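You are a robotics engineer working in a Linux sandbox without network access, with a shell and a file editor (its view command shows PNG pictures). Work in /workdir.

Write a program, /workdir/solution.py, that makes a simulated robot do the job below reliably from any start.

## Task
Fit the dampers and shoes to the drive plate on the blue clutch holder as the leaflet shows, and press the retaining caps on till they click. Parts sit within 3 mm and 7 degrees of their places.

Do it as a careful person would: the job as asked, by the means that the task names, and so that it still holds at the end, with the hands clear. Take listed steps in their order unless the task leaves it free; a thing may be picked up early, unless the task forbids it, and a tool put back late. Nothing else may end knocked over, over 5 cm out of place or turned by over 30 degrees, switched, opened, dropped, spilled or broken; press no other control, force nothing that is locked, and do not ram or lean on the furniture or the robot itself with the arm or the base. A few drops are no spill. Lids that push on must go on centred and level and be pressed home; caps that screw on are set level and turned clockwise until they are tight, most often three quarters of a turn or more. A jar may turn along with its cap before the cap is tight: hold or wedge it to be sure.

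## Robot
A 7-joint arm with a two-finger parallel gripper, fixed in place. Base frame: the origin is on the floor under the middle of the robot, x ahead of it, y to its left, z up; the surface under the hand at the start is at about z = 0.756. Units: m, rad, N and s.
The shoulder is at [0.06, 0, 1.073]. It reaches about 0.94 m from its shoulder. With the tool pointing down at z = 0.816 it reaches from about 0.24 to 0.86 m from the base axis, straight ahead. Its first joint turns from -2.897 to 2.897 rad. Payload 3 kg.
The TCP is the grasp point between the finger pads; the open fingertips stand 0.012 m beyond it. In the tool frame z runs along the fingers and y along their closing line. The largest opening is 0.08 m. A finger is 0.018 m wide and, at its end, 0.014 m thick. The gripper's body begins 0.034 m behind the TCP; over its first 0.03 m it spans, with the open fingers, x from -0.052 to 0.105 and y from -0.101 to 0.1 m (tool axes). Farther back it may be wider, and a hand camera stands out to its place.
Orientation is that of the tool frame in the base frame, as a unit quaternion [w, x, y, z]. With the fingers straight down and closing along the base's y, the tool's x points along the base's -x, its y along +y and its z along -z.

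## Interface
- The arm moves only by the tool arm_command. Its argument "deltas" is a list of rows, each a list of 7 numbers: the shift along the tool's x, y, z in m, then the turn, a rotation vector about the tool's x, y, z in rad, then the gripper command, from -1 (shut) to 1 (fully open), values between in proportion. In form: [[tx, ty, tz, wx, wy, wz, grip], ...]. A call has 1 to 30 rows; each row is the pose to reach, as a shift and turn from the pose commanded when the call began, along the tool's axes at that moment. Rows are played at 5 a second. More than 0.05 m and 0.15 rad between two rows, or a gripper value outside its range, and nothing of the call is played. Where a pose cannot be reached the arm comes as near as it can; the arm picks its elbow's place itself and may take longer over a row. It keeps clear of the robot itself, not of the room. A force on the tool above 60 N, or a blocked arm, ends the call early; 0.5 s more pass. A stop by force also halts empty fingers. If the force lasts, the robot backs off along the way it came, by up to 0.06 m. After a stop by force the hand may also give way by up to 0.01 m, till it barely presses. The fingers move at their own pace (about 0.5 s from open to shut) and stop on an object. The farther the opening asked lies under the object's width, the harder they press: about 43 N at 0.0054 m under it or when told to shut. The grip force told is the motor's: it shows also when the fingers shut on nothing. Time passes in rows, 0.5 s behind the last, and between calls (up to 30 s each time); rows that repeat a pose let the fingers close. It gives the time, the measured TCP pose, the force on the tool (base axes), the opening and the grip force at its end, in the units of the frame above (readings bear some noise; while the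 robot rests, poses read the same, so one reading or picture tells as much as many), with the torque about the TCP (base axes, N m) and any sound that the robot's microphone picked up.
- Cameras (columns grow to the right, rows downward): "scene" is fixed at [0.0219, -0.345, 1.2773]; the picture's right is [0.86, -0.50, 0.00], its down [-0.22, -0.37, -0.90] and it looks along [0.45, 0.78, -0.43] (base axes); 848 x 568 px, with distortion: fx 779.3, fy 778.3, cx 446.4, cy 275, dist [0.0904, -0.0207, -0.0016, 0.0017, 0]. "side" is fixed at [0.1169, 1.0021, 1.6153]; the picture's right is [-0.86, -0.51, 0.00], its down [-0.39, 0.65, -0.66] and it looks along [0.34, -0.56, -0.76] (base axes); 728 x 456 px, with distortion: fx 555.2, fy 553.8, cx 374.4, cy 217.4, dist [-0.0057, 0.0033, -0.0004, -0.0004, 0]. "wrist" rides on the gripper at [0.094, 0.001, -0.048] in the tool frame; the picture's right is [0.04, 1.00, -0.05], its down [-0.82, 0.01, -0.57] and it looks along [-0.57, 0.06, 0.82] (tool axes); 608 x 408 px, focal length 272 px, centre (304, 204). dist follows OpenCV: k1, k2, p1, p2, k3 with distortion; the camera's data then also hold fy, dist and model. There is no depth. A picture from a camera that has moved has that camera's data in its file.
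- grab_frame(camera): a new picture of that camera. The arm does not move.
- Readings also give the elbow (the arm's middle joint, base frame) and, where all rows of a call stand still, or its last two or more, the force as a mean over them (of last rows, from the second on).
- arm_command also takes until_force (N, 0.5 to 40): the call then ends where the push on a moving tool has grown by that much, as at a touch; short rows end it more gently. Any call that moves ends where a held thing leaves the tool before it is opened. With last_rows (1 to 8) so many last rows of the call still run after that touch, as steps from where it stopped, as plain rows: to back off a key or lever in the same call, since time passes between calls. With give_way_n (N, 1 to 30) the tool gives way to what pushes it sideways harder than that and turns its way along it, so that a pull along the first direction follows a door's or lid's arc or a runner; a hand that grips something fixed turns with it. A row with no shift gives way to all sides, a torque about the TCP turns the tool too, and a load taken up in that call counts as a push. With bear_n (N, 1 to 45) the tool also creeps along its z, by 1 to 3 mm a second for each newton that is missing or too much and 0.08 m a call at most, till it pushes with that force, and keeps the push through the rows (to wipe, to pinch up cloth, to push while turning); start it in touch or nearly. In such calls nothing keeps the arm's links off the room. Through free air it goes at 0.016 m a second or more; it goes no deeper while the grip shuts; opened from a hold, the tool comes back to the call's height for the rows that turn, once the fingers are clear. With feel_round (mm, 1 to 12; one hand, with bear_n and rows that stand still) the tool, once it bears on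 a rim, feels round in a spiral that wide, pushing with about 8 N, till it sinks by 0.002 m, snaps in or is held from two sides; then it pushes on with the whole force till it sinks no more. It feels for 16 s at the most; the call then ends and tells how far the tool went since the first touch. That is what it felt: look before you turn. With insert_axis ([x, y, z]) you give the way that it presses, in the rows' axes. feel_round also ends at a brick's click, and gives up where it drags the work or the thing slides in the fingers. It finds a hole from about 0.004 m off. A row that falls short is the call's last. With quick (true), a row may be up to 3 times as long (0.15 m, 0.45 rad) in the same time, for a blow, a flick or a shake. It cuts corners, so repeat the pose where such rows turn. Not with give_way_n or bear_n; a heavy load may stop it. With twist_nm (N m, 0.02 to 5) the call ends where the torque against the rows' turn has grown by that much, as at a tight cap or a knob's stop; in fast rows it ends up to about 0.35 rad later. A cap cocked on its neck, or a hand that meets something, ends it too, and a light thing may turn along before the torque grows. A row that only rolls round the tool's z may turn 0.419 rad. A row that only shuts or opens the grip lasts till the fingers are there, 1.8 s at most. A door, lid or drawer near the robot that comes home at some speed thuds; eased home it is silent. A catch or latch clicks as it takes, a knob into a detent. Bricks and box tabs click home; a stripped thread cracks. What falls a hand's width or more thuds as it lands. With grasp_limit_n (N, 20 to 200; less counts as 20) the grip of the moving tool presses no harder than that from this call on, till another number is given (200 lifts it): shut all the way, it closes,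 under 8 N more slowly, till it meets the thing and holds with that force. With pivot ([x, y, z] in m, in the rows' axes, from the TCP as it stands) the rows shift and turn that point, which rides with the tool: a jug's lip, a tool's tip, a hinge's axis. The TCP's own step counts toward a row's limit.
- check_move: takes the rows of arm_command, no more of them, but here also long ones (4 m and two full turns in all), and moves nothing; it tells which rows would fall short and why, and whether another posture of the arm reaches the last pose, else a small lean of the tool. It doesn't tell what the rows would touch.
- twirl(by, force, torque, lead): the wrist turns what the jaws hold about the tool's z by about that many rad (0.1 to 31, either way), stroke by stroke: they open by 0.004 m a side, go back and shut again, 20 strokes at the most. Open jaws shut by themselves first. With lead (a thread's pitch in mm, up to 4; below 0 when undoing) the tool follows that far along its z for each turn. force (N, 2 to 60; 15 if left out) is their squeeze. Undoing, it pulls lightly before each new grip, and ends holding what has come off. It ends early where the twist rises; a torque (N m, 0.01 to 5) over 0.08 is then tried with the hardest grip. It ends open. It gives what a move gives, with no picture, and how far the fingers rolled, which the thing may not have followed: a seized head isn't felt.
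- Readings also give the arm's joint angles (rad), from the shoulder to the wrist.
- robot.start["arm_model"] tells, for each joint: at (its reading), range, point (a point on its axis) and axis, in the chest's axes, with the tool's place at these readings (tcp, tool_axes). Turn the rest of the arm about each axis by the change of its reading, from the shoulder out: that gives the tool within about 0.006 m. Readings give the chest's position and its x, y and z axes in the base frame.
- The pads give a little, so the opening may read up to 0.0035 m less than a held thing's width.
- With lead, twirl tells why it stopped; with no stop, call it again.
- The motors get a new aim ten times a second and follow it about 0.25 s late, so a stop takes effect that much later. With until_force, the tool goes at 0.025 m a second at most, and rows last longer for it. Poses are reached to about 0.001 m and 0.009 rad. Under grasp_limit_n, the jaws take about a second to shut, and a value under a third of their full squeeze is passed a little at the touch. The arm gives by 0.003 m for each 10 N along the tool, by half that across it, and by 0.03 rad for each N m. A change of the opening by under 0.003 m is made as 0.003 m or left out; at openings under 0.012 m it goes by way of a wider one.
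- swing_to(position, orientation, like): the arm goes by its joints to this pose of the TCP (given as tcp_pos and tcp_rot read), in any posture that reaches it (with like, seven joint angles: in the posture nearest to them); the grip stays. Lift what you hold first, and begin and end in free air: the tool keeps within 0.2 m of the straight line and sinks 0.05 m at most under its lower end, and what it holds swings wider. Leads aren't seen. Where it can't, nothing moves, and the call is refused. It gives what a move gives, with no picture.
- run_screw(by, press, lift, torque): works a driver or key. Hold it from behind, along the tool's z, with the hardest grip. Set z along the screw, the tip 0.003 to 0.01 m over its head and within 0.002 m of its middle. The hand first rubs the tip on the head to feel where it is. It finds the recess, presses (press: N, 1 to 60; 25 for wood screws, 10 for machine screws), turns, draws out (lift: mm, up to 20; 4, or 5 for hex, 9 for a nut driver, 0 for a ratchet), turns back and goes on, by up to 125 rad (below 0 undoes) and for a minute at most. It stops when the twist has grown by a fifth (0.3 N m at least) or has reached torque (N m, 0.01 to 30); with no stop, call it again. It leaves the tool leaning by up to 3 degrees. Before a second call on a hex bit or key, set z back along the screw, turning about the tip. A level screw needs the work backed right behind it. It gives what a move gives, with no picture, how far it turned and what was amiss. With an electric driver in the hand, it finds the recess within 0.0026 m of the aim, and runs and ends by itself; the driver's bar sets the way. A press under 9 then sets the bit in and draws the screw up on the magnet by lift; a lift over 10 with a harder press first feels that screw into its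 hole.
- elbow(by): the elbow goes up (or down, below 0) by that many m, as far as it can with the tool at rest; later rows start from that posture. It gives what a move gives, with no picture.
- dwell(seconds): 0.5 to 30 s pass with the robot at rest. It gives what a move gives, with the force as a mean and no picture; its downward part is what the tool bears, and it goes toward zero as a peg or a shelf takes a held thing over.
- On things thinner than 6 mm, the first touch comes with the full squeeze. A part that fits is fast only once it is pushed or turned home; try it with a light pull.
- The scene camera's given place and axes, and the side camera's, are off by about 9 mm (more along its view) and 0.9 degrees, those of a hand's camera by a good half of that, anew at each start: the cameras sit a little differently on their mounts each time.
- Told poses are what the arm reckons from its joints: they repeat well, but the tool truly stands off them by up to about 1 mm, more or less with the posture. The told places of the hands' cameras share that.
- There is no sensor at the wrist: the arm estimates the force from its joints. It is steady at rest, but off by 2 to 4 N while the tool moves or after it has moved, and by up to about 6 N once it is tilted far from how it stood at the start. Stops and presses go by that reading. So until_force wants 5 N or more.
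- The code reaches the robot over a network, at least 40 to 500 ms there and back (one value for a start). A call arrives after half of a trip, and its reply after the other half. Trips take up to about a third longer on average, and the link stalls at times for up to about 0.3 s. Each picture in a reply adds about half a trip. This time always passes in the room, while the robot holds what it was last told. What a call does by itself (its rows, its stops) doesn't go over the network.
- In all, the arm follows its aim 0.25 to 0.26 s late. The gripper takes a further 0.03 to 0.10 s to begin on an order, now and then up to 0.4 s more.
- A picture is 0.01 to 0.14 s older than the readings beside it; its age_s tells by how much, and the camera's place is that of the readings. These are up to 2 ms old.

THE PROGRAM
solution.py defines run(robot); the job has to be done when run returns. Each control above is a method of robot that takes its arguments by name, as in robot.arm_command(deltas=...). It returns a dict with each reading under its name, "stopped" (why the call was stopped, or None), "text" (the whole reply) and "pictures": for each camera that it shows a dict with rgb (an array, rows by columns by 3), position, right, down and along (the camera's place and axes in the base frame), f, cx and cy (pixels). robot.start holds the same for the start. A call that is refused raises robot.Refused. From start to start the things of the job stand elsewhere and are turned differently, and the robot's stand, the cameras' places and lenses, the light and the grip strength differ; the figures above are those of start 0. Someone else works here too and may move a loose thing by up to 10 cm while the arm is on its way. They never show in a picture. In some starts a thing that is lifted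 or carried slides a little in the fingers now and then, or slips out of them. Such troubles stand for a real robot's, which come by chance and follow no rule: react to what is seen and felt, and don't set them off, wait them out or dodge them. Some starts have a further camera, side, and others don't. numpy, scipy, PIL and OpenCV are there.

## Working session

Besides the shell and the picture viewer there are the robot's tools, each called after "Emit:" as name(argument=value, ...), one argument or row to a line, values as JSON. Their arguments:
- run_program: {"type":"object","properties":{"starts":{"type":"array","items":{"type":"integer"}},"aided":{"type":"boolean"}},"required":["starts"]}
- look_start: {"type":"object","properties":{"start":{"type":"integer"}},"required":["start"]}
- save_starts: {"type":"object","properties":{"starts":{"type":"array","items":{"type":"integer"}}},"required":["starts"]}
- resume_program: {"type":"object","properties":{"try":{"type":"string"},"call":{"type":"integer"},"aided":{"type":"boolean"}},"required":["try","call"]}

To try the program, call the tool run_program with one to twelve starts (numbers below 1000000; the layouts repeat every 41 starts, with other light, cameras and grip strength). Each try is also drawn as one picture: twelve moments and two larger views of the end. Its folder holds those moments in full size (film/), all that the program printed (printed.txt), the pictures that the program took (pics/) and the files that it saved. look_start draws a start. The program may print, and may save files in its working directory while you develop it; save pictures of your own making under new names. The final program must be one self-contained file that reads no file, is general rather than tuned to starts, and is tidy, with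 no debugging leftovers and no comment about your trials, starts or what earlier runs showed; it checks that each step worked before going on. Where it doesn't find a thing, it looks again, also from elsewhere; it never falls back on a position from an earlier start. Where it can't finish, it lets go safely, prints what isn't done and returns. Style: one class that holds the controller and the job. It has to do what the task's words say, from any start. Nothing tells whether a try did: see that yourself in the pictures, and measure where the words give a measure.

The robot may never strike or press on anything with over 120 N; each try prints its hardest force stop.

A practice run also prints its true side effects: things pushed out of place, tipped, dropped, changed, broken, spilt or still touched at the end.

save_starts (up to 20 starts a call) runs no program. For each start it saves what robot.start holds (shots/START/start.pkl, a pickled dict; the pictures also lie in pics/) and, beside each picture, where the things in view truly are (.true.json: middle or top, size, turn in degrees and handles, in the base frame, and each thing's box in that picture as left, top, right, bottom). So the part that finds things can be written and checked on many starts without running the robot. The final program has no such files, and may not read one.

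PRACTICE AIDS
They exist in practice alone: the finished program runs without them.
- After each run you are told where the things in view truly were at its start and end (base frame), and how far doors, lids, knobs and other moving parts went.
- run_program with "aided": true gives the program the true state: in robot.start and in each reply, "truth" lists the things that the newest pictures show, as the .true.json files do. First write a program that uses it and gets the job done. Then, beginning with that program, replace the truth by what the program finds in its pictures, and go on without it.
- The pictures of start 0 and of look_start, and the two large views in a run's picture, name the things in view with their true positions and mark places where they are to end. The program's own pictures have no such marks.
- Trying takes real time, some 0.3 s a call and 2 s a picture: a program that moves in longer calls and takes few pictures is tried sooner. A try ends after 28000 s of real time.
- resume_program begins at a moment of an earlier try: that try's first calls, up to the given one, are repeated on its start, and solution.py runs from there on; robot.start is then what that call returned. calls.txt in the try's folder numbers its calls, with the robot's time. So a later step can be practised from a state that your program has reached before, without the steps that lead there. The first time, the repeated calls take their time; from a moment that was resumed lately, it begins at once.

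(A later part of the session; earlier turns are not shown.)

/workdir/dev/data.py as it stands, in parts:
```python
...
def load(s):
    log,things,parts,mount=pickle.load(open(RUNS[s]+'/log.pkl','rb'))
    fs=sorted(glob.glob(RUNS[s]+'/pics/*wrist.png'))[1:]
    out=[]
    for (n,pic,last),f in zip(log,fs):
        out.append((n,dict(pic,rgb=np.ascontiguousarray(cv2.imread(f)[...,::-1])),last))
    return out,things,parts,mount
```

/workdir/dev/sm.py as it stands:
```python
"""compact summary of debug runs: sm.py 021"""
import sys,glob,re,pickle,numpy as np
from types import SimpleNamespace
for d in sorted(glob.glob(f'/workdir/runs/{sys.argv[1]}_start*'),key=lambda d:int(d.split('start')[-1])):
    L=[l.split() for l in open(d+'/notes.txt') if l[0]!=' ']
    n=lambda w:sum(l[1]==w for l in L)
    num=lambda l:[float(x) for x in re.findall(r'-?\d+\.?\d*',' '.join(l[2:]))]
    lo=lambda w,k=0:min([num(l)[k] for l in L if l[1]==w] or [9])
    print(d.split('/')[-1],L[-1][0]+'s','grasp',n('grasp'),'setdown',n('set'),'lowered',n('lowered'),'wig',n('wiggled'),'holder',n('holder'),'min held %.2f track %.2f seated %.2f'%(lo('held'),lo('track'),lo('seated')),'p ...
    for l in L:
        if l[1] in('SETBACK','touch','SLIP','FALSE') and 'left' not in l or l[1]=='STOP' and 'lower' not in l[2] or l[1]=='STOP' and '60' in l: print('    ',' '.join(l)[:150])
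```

Emit:
run_program(
  starts=[208,224,139,301,302,303,304,305,306,307,308,309],
)

```text
start 208: the program ran to its end; ended at 620 s after 383 calls; force stops 0; side effects: none; picture: runs/038_start208/film.png
truly, at the start (base frame, m): clutch holder middle [0.482, 0.499, 0.791], turned -42.0 degrees; rubber damper middle [0.648, 0.332, 0.766], turned 37.0 degrees; clutch shoe middle [0.334, 0.595, 0.778], turned 36.0 degrees; rubber damper middle [0.473, 0.333, 0.777], turned -67.0 degrees; clutch shoe middle [0.374, 0.661, 0.778], turned 90.0 degrees; rubber damper middle [0.584, 0.431, 0.777], turned -174.0 degrees; clutch shoe middle [0.422, 0.719, 0.778], turned -160.0 degrees; retaining cap middle [0.56, 0.415, 0.776], turned -117.0 degrees; retaining cap middle [0.561, 0.327, 0.776], turned 19.0 degrees; retaining cap middle [0.605, 0.344, 0.776], turned -63.0 degrees
truly, at the end (base frame, m): clutch holder middle [0.481, 0.499, 0.791], turned -42.0 degrees; rubber damper middle [0.519, 0.499, 0.803], turned -15.0 degrees; clutch shoe middle [0.481, 0.532, 0.804], turned 47.0 degrees; rubber damper middle [0.461, 0.465, 0.803], turned -68.0 degrees; clutch shoe middle [0.509, 0.483, 0.804], turned -71.0 degrees; rubber damper middle [0.462, 0.532, 0.803], turned -136.0 degrees; clutch shoe middle [0.452, 0.482, 0.804], turned 167.0 degrees; retaining cap middle [0.44, 0.508, 0.817], turned -89.0 degrees; retaining cap middle [0.494, 0.459, 0.817], turned 30.0 degrees; retaining cap middle [0.509, 0.53, 0.817], turned -50.0 degrees; damper board middle [0.54, 0.359, 0.765], turned -68.0 degrees
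All dampers, shoes and caps are fitted.

start 224: the program ran to its end; ended at 624 s after 389 calls; force stops 0; side effects: none; picture: runs/038_start224/film.png
truly, at the start (base frame, m): clutch holder middle [0.293, 0.469, 0.796], turned 176.0 degrees; rubber damper middle [0.492, 0.306, 0.771], turned -138.0 degrees; clutch shoe middle [0.124, 0.623, 0.782], turned -97.0 degrees; rubber damper middle [0.434, 0.356, 0.78], turned -1.0 degrees; clutch shoe middle [0.206, 0.653, 0.782], turned 17.0 degrees; rubber damper middle [0.314, 0.326, 0.771], turned 47.0 degrees; clutch shoe middle [0.348, 0.639, 0.772], turned 27.0 degrees; retaining cap middle [0.418, 0.284, 0.779], turned 30.0 degrees; retaining cap middle [0.509, 0.312, 0.77], turned -48.0 degrees; retaining cap middle [0.454, 0.422, 0.779], turned -91.0 degrees; damper board middle [0.444, 0.353, 0.769], turned -46.0 degrees; broken clip middle [0.471, 0.551, 0.766], turned -50.0 degrees; rag middle [0.753, 0.315, 0.783], its own corners [[0.742, 0.32, 0.774], [0.783, 0.319, 0.765], [0.869, 0.426, 0.766], [0.653, 0.338, 0.77]], 45% lying open
truly, at the end (base frame, m): clutch holder middle [0.376, 0.494, 0.796], turned 179.0 degrees; rubber damper middle [0.412, 0.481, 0.808], turned 114.0 degrees; clutch shoe middle [0.387, 0.525, 0.809], turned 28.0 degrees; rubber damper middle [0.369, 0.533, 0.808], turned 21.0 degrees; clutch shoe middle [0.397, 0.469, 0.809], turned -91.0 degrees; rubber damper middle [0.346, 0.469, 0.808], turned 10.0 degrees; clutch shoe middle [0.343, 0.488, 0.809], turned 148.0 degrees; retaining cap middle [0.413, 0.514, 0.822], turned 51.0 degrees; retaining cap middle [0.374, 0.452, 0.822], turned 54.0 degrees; retaining cap middle [0.34, 0.516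, 0.822], turned -39.0 degrees; damper board middle [0.444, 0.354, 0.769], turned -45.0 degrees; broken clip middle [0.471, 0.551, 0.766], turned -50.0 degrees
All dampers, shoes and caps are fitted.

start 139: the program ran to its end; ended at 564 s after 364 calls; force stops 0; side effects: none; picture: runs/038_start139/film.png
truly, at the start (base frame, m): clutch holder middle [0.333, 0.487, 0.788], turned -11.0 degrees; rubber damper middle [0.435, 0.28, 0.775], turned 80.0 degrees; clutch shoe middle [0.109, 0.575, 0.775], turned 59.0 degrees; rubber damper middle [0.303, 0.349, 0.765], turned 162.0 degrees; clutch shoe middle [0.176, 0.656, 0.775], turned -80.0 degrees; rubber damper middle [0.446, 0.334, 0.775], turned -128.0 degrees; clutch shoe middle [0.242, 0.667, 0.775], turned 140.0 degrees; retaining cap middle [0.466, 0.386, 0.774], turned 163.0 degrees; retaining cap middle [0.405, 0.437, 0.764], turned -118.0 degrees; retaining cap middle [0.491, 0.329, 0.774], turned -140.0 degrees; shoe board middle [0.17, 0.652, 0.763], turned -44.0 degrees; damper board middle [0.43, 0.329, 0.764], turned -33.0 degrees
truly, at the end (base frame, m): clutch holder middle [0.332, 0.486, 0.788], turned -11.0 degrees; rubber damper middle [0.364, 0.505, 0.8], turned 50.0 degrees; clutch shoe middle [0.364, 0.486, 0.801], turned -41.0 degrees; rubber damper middle [0.333, 0.449, 0.8], turned 170.0 degrees; clutch shoe middle [0.317, 0.459, 0.801], turned -162.0 degrees; rubber damper middle [0.301, 0.504, 0.8], turned -61.0 degrees; clutch shoe middle [0.317, 0.513, 0.801], turned 80.0 degrees; retaining cap middle [0.295, 0.473, 0.813], turned -175.0 degrees; retaining cap middle [0.362, 0.46, 0.813], turned 177.0 degrees; retaining cap middle [0.34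, 0.525, 0.813], turned -115.0 degrees; damper board middle [0.43, 0.329, 0.764], turned -33.0 degrees; broken clip middle [0.475, 0.534, 0.76], turned -72.0 degrees; shoe board middle [0.17, 0.652, 0.763], turned -44.0 degrees
All dampers, shoes and caps are fitted.

start 301: the program ran to its end; ended at 592 s after 395 calls; force stops 0; side effects: none; picture: runs/038_start301/film.png
truly, at the start (base frame, m): clutch holder middle [0.35, 0.621, 0.803], turned 112.0 degrees; rubber damper middle [0.492, 0.525, 0.785], turned -79.0 degrees; clutch shoe middle [0.189, 0.787, 0.786], turned -64.0 degrees; rubber damper middle [0.431, 0.474, 0.785], turned -3.0 degrees; clutch shoe middle [0.254, 0.72, 0.786], turned -78.0 degrees; rubber damper middle [0.572, 0.486, 0.785], turned -176.0 degrees; clutch shoe middle [0.335, 0.796, 0.786], turned -11.0 degrees; retaining cap middle [0.506, 0.492, 0.784], turned 27.0 degrees; retaining cap middle [0.456, 0.417, 0.784], turned -133.0 degrees; retaining cap middle [0.481, 0.453, 0.784], turned 148.0 degrees; damper board middle [0.496, 0.492, 0.773], turned -44.0 degrees
truly, at the end (base frame, m): clutch holder middle [0.35, 0.622, 0.803], turned 112.0 degrees; rubber damper middle [0.312, 0.64, 0.816], turned -33.0 degrees; clutch shoe middle [0.33, 0.652, 0.817], turned 82.0 degrees; rubber damper middle [0.386, 0.646, 0.816], turned -49.0 degrees; clutch shoe middle [0.387, 0.624, 0.817], turned -38.0 degrees; rubber damper middle [0.353, 0.578, 0.816], turned -155.0 degrees; clutch shoe middle [0.334, 0.589, 0.817], turned -159.0 degrees; retaining cap middle [0.307, 0.604, 0.832], turned 45.0 degrees; retaining cap middle [0.357, 0.668, 0.832], turned -115.0 degrees; retaining cap middle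 [0.387, 0.593, 0.832], turned 169.0 degrees; damper board middle [0.496, 0.492, 0.773], turned -44.0 degrees
Setback: the part slipped out of the fingers.
Setback: the arm fell short (stopped in row 2: the held thing left the tool; the commanded pose is now the measured one).
All dampers, shoes and caps are fitted.

start 302: the program ran to its end; ended at 565 s after 368 calls; force stops 0; side effects: none; picture: runs/038_start302/film.png
truly, at the start (base frame, m): clutch holder middle [0.35, 0.376, 0.788], turned -9.0 degrees; rubber damper middle [0.521, 0.265, 0.771], turned 122.0 degrees; clutch shoe middle [0.209, 0.49, 0.772], turned 146.0 degrees; rubber damper middle [0.514, 0.319, 0.771], turned 126.0 degrees; clutch shoe middle [0.165, 0.564, 0.772], turned 55.0 degrees; rubber damper middle [0.508, 0.235, 0.771], turned 137.0 degrees; clutch shoe middle [0.339, 0.554, 0.772], turned 145.0 degrees; retaining cap middle [0.537, 0.258, 0.77], turned 162.0 degrees; retaining cap middle [0.39, 0.261, 0.77], turned -155.0 degrees; retaining cap middle [0.483, 0.262, 0.77], turned -49.0 degrees; damper board middle [0.477, 0.274, 0.759], turned -47.0 degrees; broken clip middle [0.514, 0.459, 0.756], turned 88.0 degrees
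truly, at the end (base frame, m): clutch holder middle [0.35, 0.376, 0.788], turned -9.0 degrees; rubber damper middle [0.313, 0.395, 0.801], turned -107.0 degrees; clutch shoe middle [0.331, 0.405, 0.802], turned 82.0 degrees; rubber damper middle [0.353, 0.334, 0.801], turned 142.0 degrees; clutch shoe middle [0.335, 0.345, 0.802], turned -159.0 degrees; rubber damper middle [0.385, 0.399, 0.801], turned 65.0 degrees; clutch shoe middle [0.385, 0.378, 0.802], turned -38.0 degrees; retaining cap middle [0.385, 0.348, 0.816], turned -180.0 degrees; retaining cap middle [0.357, 0.421, 0.816], turned -167.0 degrees; retaining cap middle [0.308, 0.36, 0.816], turned -29.0 degrees; damper board middle [0.477, 0.274, 0.759], turned -47.0 degrees; broken clip middle [0.514, 0.459, 0.756], turned 88.0 degrees; shoe board middle [0.265, 0.57, 0.759], turned -62.0 degrees
All dampers, shoes and caps are fitted.

start 303: the program ran to its end; ended at 815 s after 424 calls; force stops 0; side effects: none; picture: runs/038_start303/film.png
truly, at the start (base frame, m): clutch holder middle [0.333, 0.486, 0.788], turned -11.0 degrees; rubber damper middle [0.435, 0.28, 0.775], turned 80.0 degrees; clutch shoe middle [0.11, 0.575, 0.775], turned 59.0 degrees; rubber damper middle [0.303, 0.349, 0.765], turned 162.0 degrees; clutch shoe middle [0.176, 0.656, 0.775], turned -80.0 degrees; rubber damper middle [0.446, 0.334, 0.775], turned -128.0 degrees; clutch shoe middle [0.242, 0.666, 0.775], turned 140.0 degrees; retaining cap middle [0.466, 0.385, 0.774], turned 163.0 degrees; retaining cap middle [0.406, 0.437, 0.764], turned -118.0 degrees; retaining cap middle [0.491, 0.328, 0.774], turned -140.0 degrees; shoe board middle [0.17, 0.652, 0.763], turned -44.0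 degrees
truly, at the end (base frame, m): clutch holder middle [0.332, 0.485, 0.788], turned -10.0 degrees; rubber damper middle [0.3, 0.503, 0.8], turned 145.0 degrees; clutch shoe middle [0.316, 0.512, 0.801], turned 79.0 degrees; rubber damper middle [0.334, 0.448, 0.8], turned 174.0 degrees; clutch shoe middle [0.318, 0.457, 0.801], turned -160.0 degrees; rubber damper middle [0.364, 0.504, 0.8], turned -168.0 degrees; clutch shoe middle [0.364, 0.486, 0.801], turned -40.0 degrees; retaining cap middle [0.295, 0.472, 0.813], turned -178.0 degrees; retaining cap middle [0.339, 0.524, 0.813], turned -171.0 degrees; retaining cap middle [0.363, 0.46, 0.813], turned -124.0 degrees; damper board middle [0.43, 0.329, 0.764], turned -33.0 degrees; broken clip middle [0.476, 0.534, 0.76], turned -72.0 degrees; shoe board middle [0.17, 0.652, 0.763], turned -44.0 degrees
Setback: the damper is no longer where it was.
All dampers, shoes and caps are fitted.

start 304: the program ran to its end; ended at 572 s after 367 calls; force stops 0; side effects: none; picture: runs/038_start304/film.png
truly, at the start (base frame, m): clutch holder middle [0.314, 0.409, 0.792], turned -55.0 degrees; rubber damper middle [0.418, 0.4, 0.776], turned -135.0 degrees; clutch shoe middle [0.148, 0.466, 0.776], turned -55.0 degrees; rubber damper middle [0.438, 0.377, 0.776], turned 11.0 degrees; clutch shoe middle [0.089, 0.564, 0.776], turned -23.0 degrees; rubber damper middle [0.425, 0.259, 0.776], turned 58.0 degrees; clutch shoe middle [0.064, 0.507, 0.776], turned -139.0 degrees; retaining cap middle [0.481, 0.339, 0.775], turned -118.0 degrees; retaining cap middle [0.35, 0.273, 0.775], turned -137.0 degrees; retaining cap middle [0.39, 0.237, 0.775], turned 40.0 degrees; damper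 board middle [0.426, 0.308, 0.764], turned -29.0 degrees; rag middle [0.735, 0.333, 0.777], its own corners [[0.723, 0.337, 0.768], [0.764, 0.342, 0.759], [0.832, 0.461, 0.76], [0.633, 0.34, 0.764]], 45% lying open
truly, at the end (base frame, m): clutch holder middle [0.283, 0.343, 0.792], turned -51.0 degrees; rubber damper middle [0.323, 0.336, 0.804], turned -53.0 degrees; clutch shoe middle [0.288, 0.377, 0.805], turned 39.0 degrees; rubber damper middle [0.268, 0.381, 0.804], turned -7.0 degrees; clutch shoe middle [0.25, 0.331, 0.805], turned 158.0 degrees; rubber damper middle [0.256, 0.311, 0.804], turned 59.0 degrees; clutch shoe middle [0.309, 0.321, 0.805], turned -81.0 degrees; retaining cap middle [0.289, 0.299, 0.819], turned -103.0 degrees; retaining cap middle [0.241, 0.359, 0.819], turned -172.0 degrees; retaining cap middle [0.317, 0.371, 0.819], turned 59.0 degrees; damper board middle [0.426, 0.308, 0.764], turned -29.0 degrees; shoe board middle [0.155, 0.553, 0.763], turned -37.0 degrees; broken clip middle [0.421, 0.528, 0.76], turned -41.0 degrees
All dampers, shoes and caps are fitted.

start 305: the program ran to its end; ended at 588 s after 383 calls; force stops 0; side effects: none; picture: runs/038_start305/film.png
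truly, at the start (base frame, m): clutch holder middle [0.351, 0.509, 0.79], turned -38.0 degrees; rubber damper middle [0.476, 0.32, 0.775], turned 48.0 degrees; clutch shoe middle [0.137, 0.544, 0.776], turned 91.0 degrees; rubber damper middle [0.453, 0.36, 0.775], turned 15.0 degrees; clutch shoe middle [0.214, 0.607, 0.776], turned 83.0 degrees; rubber damper middle [0.445, 0.257, 0.775], turned 129.0 degrees; clutch shoe middle [0.249, 0.714, 0.776], turned -92.0 degrees; retaining cap middle [0.409, 0.383, 0.765], turned -18.0 degrees; retaining cap middle [0.433, 0.288, 0.774], turned -144.0 degrees; retaining cap middle [0.533, 0.345, 0.774], turned -94.0 degrees; shoe board middle [0.224, 0.613, 0.764], turned -42.0 degrees; broken clip middle [0.484, 0.51, 0.761], turned -8.0 degrees
truly, at the end (base frame, m): clutch holder middle [0.351, 0.51, 0.79], turned -37.0 degrees; rubber damper middle [0.388, 0.513, 0.802], turned -7.0 degrees; clutch shoe middle [0.348, 0.541, 0.803], turned 54.0 degrees; rubber damper middle [0.335, 0.476, 0.802], turned 8.0 degrees; clutch shoe middle [0.379, 0.497, 0.803], turned -66.0 degrees; rubber damper middle [0.329, 0.541, 0.802], turned 154.0 degrees; clutch shoe middle [0.325, 0.492, 0.803], turned 174.0 degrees; retaining cap middle [0.31, 0.515, 0.816], turned 58.0 degrees; retaining cap middle [0.375, 0.542, 0.816], turned -133.0 degrees; retaining cap middle [0.367, 0.472, 0.816], turned -73.0 degrees; damper board middle [0.486, 0.304, 0.764], turned -11.0 degrees; shoe board middle [0.224, 0.613, 0.764], turned -42.0 degrees; broken clip middle [0.484, 0.51, 0.761], turned -8.0 degrees
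All dampers, shoes and caps are fitted.

start 306: the program ran to its end; ended at 766 s after 423 calls; force stops 0; side effects: none; picture: runs/038_start306/film.png
truly, at the start (base frame, m): clutch holder middle [0.293, 0.469, 0.796], turned 176.0 degrees; rubber damper middle [0.493, 0.306, 0.771], turned -139.0 degrees; clutch shoe middle [0.124, 0.623, 0.782], turned -97.0 degrees; rubber damper middle [0.434, 0.356, 0.78], turned -1.0 degrees; clutch shoe middle [0.206, 0.653, 0.782], turned 17.0 degrees; rubber damper middle [0.314, 0.326, 0.771], turned 47.0 degrees; clutch shoe middle [0.348, 0.639, 0.772], turned 27.0 degrees; retaining cap middle [0.418, 0.283, 0.779], turned 30.0 degrees; retaining cap middle [0.509, 0.312, 0.77], turned -48.0 degrees; retaining cap middle [0.454, 0.422, 0.779], turned -91.0 degrees; damper board middle [0.444, 0.353, 0.769], turned -46.0 degrees
truly, at the end (base frame, m): clutch holder middle [0.385, 0.5, 0.796], turned 175.0 degrees; rubber damper middle [0.421, 0.484, 0.808], turned -6.0 degrees; clutch shoe middle [0.352, 0.495, 0.809], turned 145.0 degrees; rubber damper middle [0.38, 0.539, 0.808], turned 14.0 degrees; clutch shoe middle [0.405, 0.473, 0.809], turned -95.0 degrees; rubber damper middle [0.353, 0.476, 0.808], turned 1.0 degrees; clutch shoe middle [0.398, 0.53, 0.809], turned 25.0 degrees; retaining cap middle [0.381, 0.458, 0.822], turned 47.0 degrees; retaining cap middle [0.35, 0.524, 0.822], turned 36.0 degrees; retaining cap middle [0.423, 0.517, 0.822], turned -131.0 degrees; damper board middle [0.444, 0.353, 0.769], turned -46.0 degrees; broken clip middle [0.471, 0.551, 0.766], turned -50.0 degrees; shoe board middle [0.218, 0.66, 0.769], turned -33.0 degrees
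Setback: the holder was not where it had been.
All dampers, shoes and caps are fitted.

start 307: the program ran to its end; ended at 900 s after 534 calls; force stops 1, the hardest at 60 N; side effects: none; picture: runs/038_start307/film.png
truly, at the start (base frame, m): clutch holder middle [0.33, 0.495, 0.783], turned -131.0 degrees; rubber damper middle [0.424, 0.37, 0.768], turned -51.0 degrees; clutch shoe middle [0.064, 0.548, 0.769], turned 167.0 degrees; rubber damper middle [0.487, 0.428, 0.758], turned -72.0 degrees; clutch shoe middle [0.163, 0.521, 0.769], turned -116.0 degrees; rubber damper middle [0.356, 0.356, 0.768], turned -115.0 degrees; clutch shoe middle [0.15, 0.712, 0.769], turned 43.0 degrees; retaining cap middle [0.393, 0.407, 0.767], turned -72.0 degrees; retaining cap middle [0.336, 0.385, 0.767], turned -93.0 degrees; retaining cap middle [0.317, 0.311, 0.757], turned -32.0 degrees; shoe board middle [0.154, 0.612, 0.757], turned -40.0 degrees
truly, at the end (base frame, m): clutch holder middle [0.33, 0.494, 0.783], turned -130.0 degrees; rubber damper middle [0.363, 0.515, 0.796], turned -90.0 degrees; clutch shoe middle [0.314, 0.465, 0.797], turned -161.0 degrees; rubber damper middle [0.331, 0.455, 0.796], turned -53.0 degrees; clutch shoe middle [0.312, 0.523, 0.797], turned 79.0 degrees; rubber damper middle [0.295, 0.513, 0.796], turned -12.0 degrees; clutch shoe middle [0.363, 0.495, 0.797], turned -41.0 degrees; retaining cap middle [0.337, 0.536, 0.81], turned -72.0 degrees; retaining cap middle [0.362, 0.467, 0.81], turned -86.0 degrees; retaining cap middle [0.29, 0.48, 0.81], turned -59.0 degrees; damper board middle [0.404, 0.378, 0.757], turned -44.0 degrees; shoe board middle [0.154, 0.612, 0.757], turned -40.0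 degrees; broken clip middle [0.429, 0.598, 0.753], turned 173.0 degrees
Setback: something is in the way to the damper.
All dampers, shoes and caps are fitted.

start 308: the program ran to its end; ended at 767 s after 463 calls; force stops 0; side effects: none; picture: runs/038_start308/film.png
truly, at the start (base frame, m): clutch holder middle [0.457, 0.5, 0.798], turned -92.0 degrees; rubber damper middle [0.526, 0.399, 0.771], turned 31.0 degrees; clutch shoe middle [0.215, 0.555, 0.781], turned -161.0 degrees; rubber damper middle [0.394, 0.378, 0.771], turned 37.0 degrees; clutch shoe middle [0.142, 0.638, 0.779], turned -137.0 degrees; rubber damper middle [0.504, 0.287, 0.771], turned 162.0 degrees; clutch shoe middle [0.313, 0.732, 0.783], turned 141.0 degrees; retaining cap middle [0.441, 0.328, 0.781], turned -163.0 degrees; retaining cap middle [0.362, 0.303, 0.77], turned 73.0 degrees; retaining cap middle [0.49, 0.315, 0.781], turned 96.0 degrees; damper board middle [0.461, 0.341, 0.77], turned -56.0 degrees; rag middle [0.773, 0.289, 0.783], its own corners [[0.763, 0.295, 0.774], [0.804, 0.291, 0.765], [0.897, 0.391, 0.766], [0.676, 0.32, 0.77]], 45% lying open
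truly, at the end (base frame, m): clutch holder middle [0.457, 0.5, 0.798], turned -90.0 degrees; rubber damper middle [0.485, 0.468, 0.811], turned 81.0 degrees; clutch shoe middle [0.484, 0.523, 0.812], turned 0.0 degrees; rubber damper middle [0.47, 0.54, 0.811], turned 138.0 degrees; clutch shoe middle [0.423, 0.511, 0.812], turned 119.0 degrees; rubber damper middle [0.416, 0.491, 0.811], turned -160.0 degrees; clutch shoe middle [0.464, 0.465, 0.812], turned -120.0 degrees; retaining cap middle [0.434, 0.461, 0.826], turned -157.0 degrees; retaining cap middle [0.502, 0.499, 0.826], turned -42.0 degrees; retaining cap middle [0.435, 0.539, 0.826], turned 121.0 degrees; damper board middle [0.461, 0.342, 0.77], turned -55.0 degrees; broken clip middle [0.546, 0.548, 0.766], turned -56.0 degrees
All dampers, shoes and caps are fitted.

start 309: the program ran to its end; ended at 881 s after 456 calls; force stops 0; side effects: none; picture: runs/038_start309/film.png
truly, at the start (base frame, m): clutch holder middle [0.415, 0.579, 0.784], turned -14.0 degrees; rubber damper middle [0.528, 0.551, 0.768], turned 156.0 degrees; clutch shoe middle [0.185, 0.693, 0.768], turned -175.0 degrees; rubber damper middle [0.434, 0.436, 0.758], turned -83.0 degrees; clutch shoe middle [0.293, 0.686, 0.765], turned -104.0 degrees; rubber damper middle [0.53, 0.429, 0.768], turned 10.0 degrees; clutch shoe middle [0.247, 0.819, 0.768], turned 22.0 degrees; retaining cap middle [0.484, 0.466, 0.767], turned -102.0 degrees; retaining cap middle [0.467, 0.532, 0.757], turned -155.0 degrees; retaining cap middle [0.566, 0.535, 0.767], turned -178.0 degrees; shoe board middle [0.205, 0.714, 0.756], turned -44.0 degrees
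truly, at the end (base frame, m): clutch holder middle [0.413, 0.582, 0.784], turned -15.0 degrees; rubber damper middle [0.411, 0.541, 0.797], turned 164.0 degrees; clutch shoe middle [0.394, 0.553, 0.798], turned -165.0 degrees; rubber damper middle [0.45, 0.601, 0.797], turned -130.0 degrees; clutch shoe middle [0.448, 0.581, 0.798], turned -45.0 degrees; rubber damper middle [0.379, 0.604, 0.797], turned 70.0 degrees; clutch shoe middle [0.397, 0.613, 0.798], turned 74.0 degrees; retaining cap middle [0.445, 0.551, 0.812], turned -89.0 degrees; retaining cap middle [0.371, 0.57, 0.812], turned 84.0 degrees; retaining cap middle [0.424, 0.625, 0.812], turned -162.0 degrees; damper board middle [0.545, 0.509, 0.756], turned -22.0 degrees
Setback: the part slipped out of the fingers.
All dampers, shoes and caps are fitted.
```

```bash
cd /workdir; python dev/sm.py 038 | cut -c1-230; python - <<'EOF'
import pickle,numpy as np
np.set_printoptions(precision=3,suppress=True)
for s in (224,304,306):
    S=pickle.load(open(f'runs/038_start{s}/states.pkl','rb'))[0]
    last=None
    for k,x in enumerate(S):
        if x['holder'] is not None and (last is None or np.linalg.norm(x['holder'][:3,3]-last)>.01):
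            last=x['holder'][:3,3]; print(s,k,x['time'],last)
EOF
```

```text
038_start139 558s grasp 9 setdown 0 lowered 13 wig 4 holder 1 min held 0.53 track 0.69 seated 0.41 press [('T', 19), ('T', 21), ('T', 18)]
038_start208 614s grasp 9 setdown 0 lowered 13 wig 4 holder 1 min held 0.54 track 0.69 seated 0.48 press [('T', 9), ('T', 13), ('T', 9)]
038_start224 619s grasp 10 setdown 1 lowered 10 wig 1 holder 1 min held 0.58 track 0.68 seated 0.42 press [('T', 31), ('T', 22), ('T', 21)]
038_start301 585s grasp 10 setdown 0 lowered 13 wig 4 holder 1 min held 0.65 track 0.71 seated 0.51 press [('T', 17), ('T', 22), ('T', 18)]
     281 SLIP shoe from holder 166 height 42
     281 SETBACK the part slipped out of the fingers
     282 SLIP None from holder 166 height 50
038_start302 559s grasp 9 setdown 0 lowered 14 wig 5 holder 1 min held 0.54 track 0.67 seated 0.61 press [('T', 25), ('T', 31), ('T', 20)]
038_start303 807s grasp 10 setdown 0 lowered 13 wig 4 holder 1 min held 0.52 track 0.71 seated 0.44 press [('T', 32), ('T', 36), ('T', 33)]
     183 SETBACK the damper is no longer where it was
038_start304 566s grasp 9 setdown 0 lowered 11 wig 2 holder 1 min held 0.51 track 0.68 seated 0.33 press [('T', 36), ('T', 41), ('T', 40)]
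038_start305 581s grasp 9 setdown 0 lowered 14 wig 4 holder 1 min held 0.47 track 0.70 seated 0.51 press [('T', 39), ('T', 27), ('T', 36)]
038_start306 759s grasp 10 setdown 1 lowered 11 wig 2 holder 2 min held 0.54 track 0.00 seated 0.42 press [('T', 8), ('T', 4), ('T', 8)]
     169 SETBACK the holder was not where it had been
038_start307 894s grasp 12 setdown 2 lowered 24 wig 13 holder 1 min held 0.53 track 0.66 seated 0.33 press [('F', 2), ('T', 24), ('T', 29), ('T', 42)]
     175 touch [0.6 0.3 9.3] [-1. 1.5 1.1]
     175 SETBACK something is in the way to the damper
     360 STOP make_sure>drive_home>tamp>press stopped in row 2: the force on the tool passed its limit at 60 N (the readings are from after the stop); the 
038_start308 762s grasp 13 setdown 4 lowered 12 wig 3 holder 1 min held 0.52 track 0.62 seated 0.46 press [('T', 26), ('T', 14), ('T', 16)]
038_start309 873s grasp 13 setdown 3 lowered 10 wig 1 holder 1 min held 0.55 track 0.63 seated 0.42 press [('T', 0), ('T', 1), ('T', 8)]
     448 SLIP shoe from holder 322 height 52
     448 SETBACK the part slipped out of the fingers
224 19 93.9 [0.378 0.495 0.764]
304 19 100.7 [0.283 0.343 0.759]
306 19 108.3 [0.293 0.47  0.764]
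306 33 183.8 [0.383 0.504 0.764]
```

```bash
cd /workdir && awk '$1>=150 && $1<=400' runs/038_start307/notes.txt | grep -v "chk\| felt" | cut -c1-150
```

```text
161 examine damper 0.02 [0.421 0.363 0.773] 0.00 #29
169 examine damper 0.88 [0.355 0.356 0.768] 0.00 #31
169 grasp 0.06 0.06 [24.8  0.   0. ] True
171 hover 0.83 [ 0.1  0.1 -0. ] #32
175 touch [0.6 0.3 9.3] [-1.   1.5  1.1]
175 SETBACK something is in the way to the damper
186 examine damper 0.88 [0.356 0.356 0.767] 0.00 #34
186 grasp 0.13 0.13 [-49.8   0.    0. ] True
190 hover 0.76 [ 0.3 -0.2 -0. ] #35
196 grip 8.60 12.61 [-0.8  0.6  0.4]
199 held 0.57 [-0.  -0.4  7.9] [ 0.  0. -0.] 8.60 #36
205 held 0.66 [-0.  -0.1  8. ] [-0.  0. -0.] 8.60 #37
205 track 0.76 [-0.  -0.6  0. ] 0.31 #37
205 pin 0.60 [-0.4  0.1 -0. ] #37
208 held 0.68 [-0.  -0.1  8. ] [-0.  0.  0.] 8.60 #38
208 track 0.75 [-0.4  0.   0. ] -0.07 #38
208 pin 0.66 [-0.2  0.1 -0. ] #38
217 lowered [ 0.8  0.1 10.1] 11.42 [-1.8 -0.6  4.1]
223 wiggled [-1.  -0.8 -0.4]
224 lowered [ 0.2 -0.   6.2] 11.42 [-0.4  1.   1. ]
230 wiggled [ 1.  -4.8  0.1]
231 lowered [ 0.4 -0.1  2.5] 11.42 [-0.2 -7.2  4.8]
238 released 0.00
238 track 0.76 [0.3 0.1 0. ] 0.21 #39
238 seated damper 0.53 0.10 [-0.  -0.  -0.4] #39
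268 map 
268 list shoe 0.67 0.75 [0.06  0.547 0.769] 3.97
268 list shoe 0.66 0.72 [0.164 0.518 0.769] 1.27
268 list shoe 0.63 0.76 [0.15  0.716 0.769] 3.44
268 list cap 0.5517281 0.64 [0.317 0.312 0.759] 0.00
268 list cap 0.47410944 0.61 [0.393 0.408 0.767] 0.00
268 list cap 0.46154514 0.54 [0.336 0.386 0.766] 8.63
268 list cap 0.23226446 0.09 [0.754 0.599 0.75 ] 0.00
268 list cap 0.22188419 0.08 [0.766 0.611 0.774] 0.00
268 list damper 0.99453115 0.08 [0.041 0.234 0.76 ] 0.00
268 list damper 0.88363457 0.67 [0.381 0.348 0.77 ] 0.00
268 list damper 0.8526006 0.08 [0.04  0.233 0.759] 0.00
268 list damper 0.7680392 0.08 [0.029 0.23  0.751] 0.00
268 list damper 0.62348413 0.16 [0.343 0.712 0.76 ] 0.00
268 list damper 0.6209786 0.19 [0.393 0.664 0.759] 0.00
268 list damper 0.5898571 0.13 [0.346 0.734 0.757] 0.00
268 list damper 0.54470396 0.16 [0.343 0.712 0.76 ] 0.00
292 examine damper 0.88 [0.38  0.347 0.768] 0.00 #51
292 grasp 0.00 0.00 [-1.  0.  0.] True
296 hover 0.84 [ 0.3 -0.1 -0. ] #52
301 grip 8.60 12.61 [ 0.9 -0.4 -0.3]
304 held 0.67 [-0.  -0.4  8.2] [ 0.  0. -0.] 8.60 #53
309 held 0.61 [-0.  -0.5 10.1] [-0. -0.  0.] 8.60 #54
309 track 0.77 [-0.1 -0.5  0. ] 0.06 #54
309 pin 0.45 [-0.4  0.   0. ] #54
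312 held 0.59 [-0.  -0.5 10.1] [ 0. -0.  0.] 8.60 #55
312 track 0.79 [0.  0.2 0. ] 0.05 #55
312 pin 0.40 [-0.3 -0.1  0. ] #55
320 lowered [ 0.6  0.8 10.9] 11.42 [0.  0.5 0.6]
326 wiggled [-1.2 -0.2  3.8]
328 lowered [-0.   1.2  7.1] 11.42 [-1.4  0.1 -0.4]
334 wiggled [-0.7 -1.2  7.5]
337 lowered [0.5 0.9 2.4] 11.42 [-0.4 -1.   6.7]
343 released 0.00
343 track 0.71 [ 0.2 -0.2  0. ] 0.08 #56
343 seated damper 0.37 0.11 [0.  0.  7.6] #56
360 STOP make_sure>drive_home>tamp>press stopped in row 2: the force on the tool passed its limit at 60 N (the readings are from after the stop); the 
360 pressed False [ 0.1 -1.5  1.9] [ 0.4 -1.  -9.6] [ 0.6 -0.9 -9.6]
363 track 0.78 [-0.3  0.1  0. ] -0.21 #57
363 seated damper 0.65 0.08 [-0.   0.   0.2] #57
372 examine shoe 0.78 [0.15  0.716 0.769] 0.50 #59
372 grasp 0.60 0.65 [99.6 10.1 -0.5] True
379 hover 0.81 [-0.  -0.1  0. ] #60
384 grip 26.60 26.94 [ 0.2 -0.3 -0. ]
387 held 0.84 [5.5 5.  9.6] [-0.4  0.4  1.1] 26.60 #61
392 held 0.81 [4.9 5.  9.4] [ 0.   2.3 -1.6] 26.50 #62
392 track 0.70 [0.4 0.1 0. ] -0.09 #62
392 pin 0.64 [-0.1  0.  -0. ] #62
395 held 0.81 [5.1 5.  9.3] [-0.1  0.1 -0. ] 26.50 #63
395 track 0.66 [-0.3  0.5 -0. ] 0.36 #63
395 pin 0.59 [0.6 0.  0.1] #63
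```

```bash
cd /workdir/runs/032_start224 && cat printed.txt; awk '/grab_frame/{n++; printf "%d@%d ", n, $2}' calls.txt; echo; cat /workdir/dev/r.py; cat /workdir/src/50_spot.py
```

```text
Setback: no loose damper is to be seen.
Setback: no loose damper is to be seen.
Setback: no loose damper is to be seen.
All dampers, shoes and caps are fitted.
1@0 2@3 3@6 4@8 5@11 6@14 7@16 8@19 9@21 10@24 11@27 12@30 13@33 14@36 15@43 16@47 17@51 18@54 19@58 20@62 21@93 22@97 23@100 24@109 25@112 26@115 27@129 28@134 29@138 30@141 31@149 32@154 33@157 34@172 35@177 36@180 37@182 38@185 39@188 40@191 41@194 42@197 43@200 44@203 45@220 46@224 47@228 48@231 49@235 50@239 51@272 52@275 53@277 54@280 55@282 56@285 57@288 58@291 59@294 60@297 61@317 62@320 63@324 64@328 65@332 66@336 67@370 68@373 69@376 70@378 71@381 72@384 73@387 74@390 75@393 76@396 77@412 78@415 79@419 80@423 81@427 82@431 83@464 84@468 85@473 86@482 87@488 88@492 89@497 90@506 91@515 92@518 93@520 94@523 95@525 96@528 97@531 98@534 99@537 100@540 101@555 102@559 103@564 104@573 105@587 106@619 107@623 108@627 109@635 110@641 111@643 112@665 113@671 114@675 115@679 116@688 117@694 118@696 119@711 120@715 121@719 122@725 123@733 124@742 125@744 126@759 127@766 128@771 129@775 130@783 131@790 132@793 133@807 134@819 135@823 136@826 137@835 138@839 139@842 140@875 141@880 142@884 143@887 144@896 145@900 146@902 147@927 148@932 149@936 150@942 151@951 152@956 153@959 154@980 
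"""replay helper: state + view of a snap of a debug run"""
from h import *
import json, pickle
def load_run(run):
    R=f'/workdir/runs/{run}/'
    S,scen,free=pickle.load(open(R+'states.pkl','rb'))
    fs=sorted(glob.glob(R+'pics/*wrist.png'),key=lambda f:int(f.split('/')[-1].split('_')[0]))[2:]
    def at(i):
        c=object.__new__(ClutchFitter); import copy; vars(c).update(copy.deepcopy(S[i])); c.scenery,c.free_spots=scen,free; c.note=lambda *a,**k:None
        p=json.load(open(fs[i][:-3]+'json')); p['rgb']=cv2.imread(fs[i])[...,::-1]
        return c,c.make_view(p)
    at.S=S
    return at
def zoom(c,v,point,half,k,items=(),g=0.55):
    mid=c.project(v,point); size=int(2*half*k); M=np.array([[-k,0,size/2+k*mid[0]],[0,-k,size/2+k*mid[1]]])
    im=cv2.warpAffine(u8(v.rgb,g),M,(size,size),flags=cv2.INTER_CUBIC)
    for shape,pose,col in items:
        P,n=c.visible_edges(v,shape,pose)
        for p in c.project(v,apply(pose,P))@M[:,:2].T+M[:,2]: cv2.circle(im,tuple(np.round(p*16).astype(int).tolist()),24,col,-1,cv2.LINE_AA,4)
    return im
def first_map(run):
    at=load_run(run); k=next(i for i,s in enumerate(at.S) if s['holder'] is not None)
    c=at(k)[0]; c.setbacks=0; V=[at(i)[1] for i in range(k-19,k)]
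    f=f'/workdir/dev/cache/cloud_{run}.pkl'
    try: c.cloud=pickle.load(open(f,'rb'))
    except FileNotFoundError: c.cloud=c.calibrate(V); pickle.dump(c.cloud,open(f,'wb'))
    for v in V: v.pose=v.told@c.fix
    return c,V[3:13]
def show_plan(c,plan):
    img,grid,bench=plan; im=np.nan_to_num(np.exp(img)-10).clip(0,255).astype(np.uint8)[...,::-1].copy()
    px=lambda p:tuple(np.round((p[:2]-grid[0,0,:2])/CELL).astype(int).tolist())
    for p in c.scenery: cv2.circle(im,px(p),0,(0,0,255) if p[3]>.01 else (255,0,0) if p[3]<.002 else (0,255,255))
    for p in c.free_spots: cv2.circle(im,px(p),2,(0,160,0))
    return im[::-1]

    # ------------------------------------------------------------------ finding things roughly

    @staticmethod
    def peaks(score, least, spacing, most=6):
        """Cells of the best separate maxima of a map."""
        score, found = np.nan_to_num(score).astype(np.float32), []
        while len(found) < most and score.max() > least:
            row, column = np.unravel_index(score.argmax(), score.shape)
            found.append((row, column))
            cv2.circle(score, (int(column), int(row)), spacing, 0, -1)
        return found

    @staticmethod
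    def edge_field(rgb, faint=0.04):
        """Edges as complex numbers: twice their direction, and a size that levels off at 1."""
        logs = np.log(np.maximum(rgb, 0) + 15)
        slope = np.gradient(logs, axis=1) + 1j * np.gradient(logs, axis=0)
        field = np.nan_to_num((slope ** 2).mean(2))
        return (field / (abs(field) + faint ** 2)).astype(np.complex64)

    @staticmethod
    def outline_match(spectrum, lines, cell):
        """How well lines about the origin lie along the edges, for each cell as that origin."""
        pattern, length = np.zeros(spectrum.shape[-2:], np.complex64), 0
        for line in lines:
            step = np.diff(line[:, 0] + 1j * line[:, 1])
            column, row = np.round((line[1:, :2] + line[:-1, :2]) / 2 / cell).astype(int).T
            np.add.at(pattern, (row, column), -step ** 2 / abs(step))
            length += abs(step).sum()
        return fft.ifft2(spectrum * fft.fft2(pattern).conj()).real / length

    def spot_holder(self, views):
        """The place where the views best agree on a dark disc on a blue base, or None."""
        cell, places, scores = 0.003, [], []
        rims = [arc(radius, 0, count=121) for radius in np.arange(0.047, 0.067, 0.002)]
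        for view in views:
            grid = self.plan_grid(view.tool[:3, 3], self.bench + PLATE.top * self.scale * MM, 360, cell)
            spectrum = fft.fft2(self.edge_field(self.colours(view, grid)))
            roundness = np.max([self.outline_match(spectrum, [rim], cell) for rim in rims], 0)
            for index in self.peaks(roundness * (apart(grid) < 0.9), 0.2, 8, 15):
                place = grid[index]
                offset = view.pose[:3, 3] - place
                near = np.degrees(np.arctan2(offset[1], offset[0]))
                rings = [arc(0.042, 0, place), arc(0.075, 0, place, (near + 90, near + 270))]
                rings += [arc(0.058, z, place, (near - 40, near + 40)) for z in (-0.02, -0.028, -0.036)]
                rgb = self.consensus(self.colours(view, np.stack(rings, 1))) + 10
                dark, blue = likeness("holder", rgb), np.log(rgb[:, 2] / rgb[:, 0])
                cues = np.clip(np.nan_to_num([dark[0] - dark[1], blue[2:].max() - blue[1]]), 0.1, 0.5) / 0.5
                places.append(place)
                scores.append(roundness[index] ** 2 * cues.prod())
        if not places:
            return None
        places = np.array(places)
        votes = (apart(places[:, None], places) < 0.02) * np.array(scores)
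        best = votes[votes.sum(1).argmax()]
        return best @ places / best.sum() if best.sum() > 0.2 else None

    def spot_small(self, kind, views, centre, floors, cells=CELLS, least=0.2):
        """Places where the views agree on a small black or brass thing standing on one of the floors."""
        scores = []
        for floor in floors:
            grid = self.plan_grid(centre, floor + 0.006, cells)
            layers = [likeness(kind, self.colours(view, grid)) for view in views]
            core = blur(self.consensus(layers, 0.2, min(3, len(views) - 1)), 1.0)
            ring = np.round(polar(0.016 / CELL, np.arange(0, 360, 30))[:, :2]).astype(int)
            scores.append(np.nan_to_num(core - self.consensus([np.roll(core, step, (0, 1)) for step in ring], 0.7)))
        best, level = np.max(scores, 0), np.argmax(scores, 0)
        return [Record(kind=kind, score=best[index], pose=frame([*grid[index][:2], floors[level[index]] + 0.006]))
                for index in self.peaks(best * (apart(grid) < 0.93), least, 6, 10)]

    def match_shoes(self, views, planes, cells):
        """Poses at which the views agree on the outline of a shoe, either way up, in one of the planes."""
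        grid, fields = self.plan_grid((0, 0), 0, cells), []
        for plane in planes:
            points = apply(plane, grid)
            layers = np.array([self.colours(view, points) for view in views])
            count = np.maximum(np.isfinite(layers[..., 0]).sum(0), min(4, len(views)))
            fields.append(sum(map(self.edge_field, layers)) / count.astype(np.float32))
        spectrum = fft.fft2(np.array(fields))
        outline = [line for line, _ in self.part_shape("shoe").edges[:-1]]
        turns = [turn(UP * yaw) @ face for face in (np.eye(3), DOWNWARD) for yaw in np.radians(np.arange(0, 360, 5))]
        best, (which, level) = np.zeros((cells, cells)), np.zeros((2, cells, cells), int)
        for number, rotation in enumerate(turns):
            scores = self.outline_match(spectrum, [line @ rotation.T for line in outline], CELL)
            better = scores.max(0) > best
            best[better], which[better], level[better] = scores[:, better].max(0), number, scores[:, better].argmax(0)
        sunk = HEIGHT["shoe"] / 2 * self.scale * MM * UP
        return [Record(kind="shoe", score=best[at], pose=planes[level[at]] @ frame(grid[at] - sunk, turns[which[at]]))
                for at in self.peaks(best, 0.2, 16, 8)]

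    def spot_shoes_near(self, views, place, heights=(0.002, 0.007, 0.012), cells=64):
        """The poses, flat or leaning, of shoes about a place, the best first."""
        leans = [np.zeros(3), *polar(0.17, np.arange(0, 360, 60)), *polar(0.35, np.arange(0, 360, 40))]
        return self.match_shoes(views, [frame(place + UP * z, turn(lean)) for lean in leans for z in heights], cells)

    def spot_shoes(self, views, centre):
        level = np.array([*centre[:2], self.bench + (BOARD + HEIGHT["shoe"] * self.scale * MM) / 2])
        rough = self.match_shoes(views, [frame(level + UP * z) for z in (0.002, 0.007, 0.012)], CELLS)
        return [shoe for guess in rough for shoe in self.spot_shoes_near(views, np.r_[guess.pose[:2, 3], level[2]])[:1]]
```

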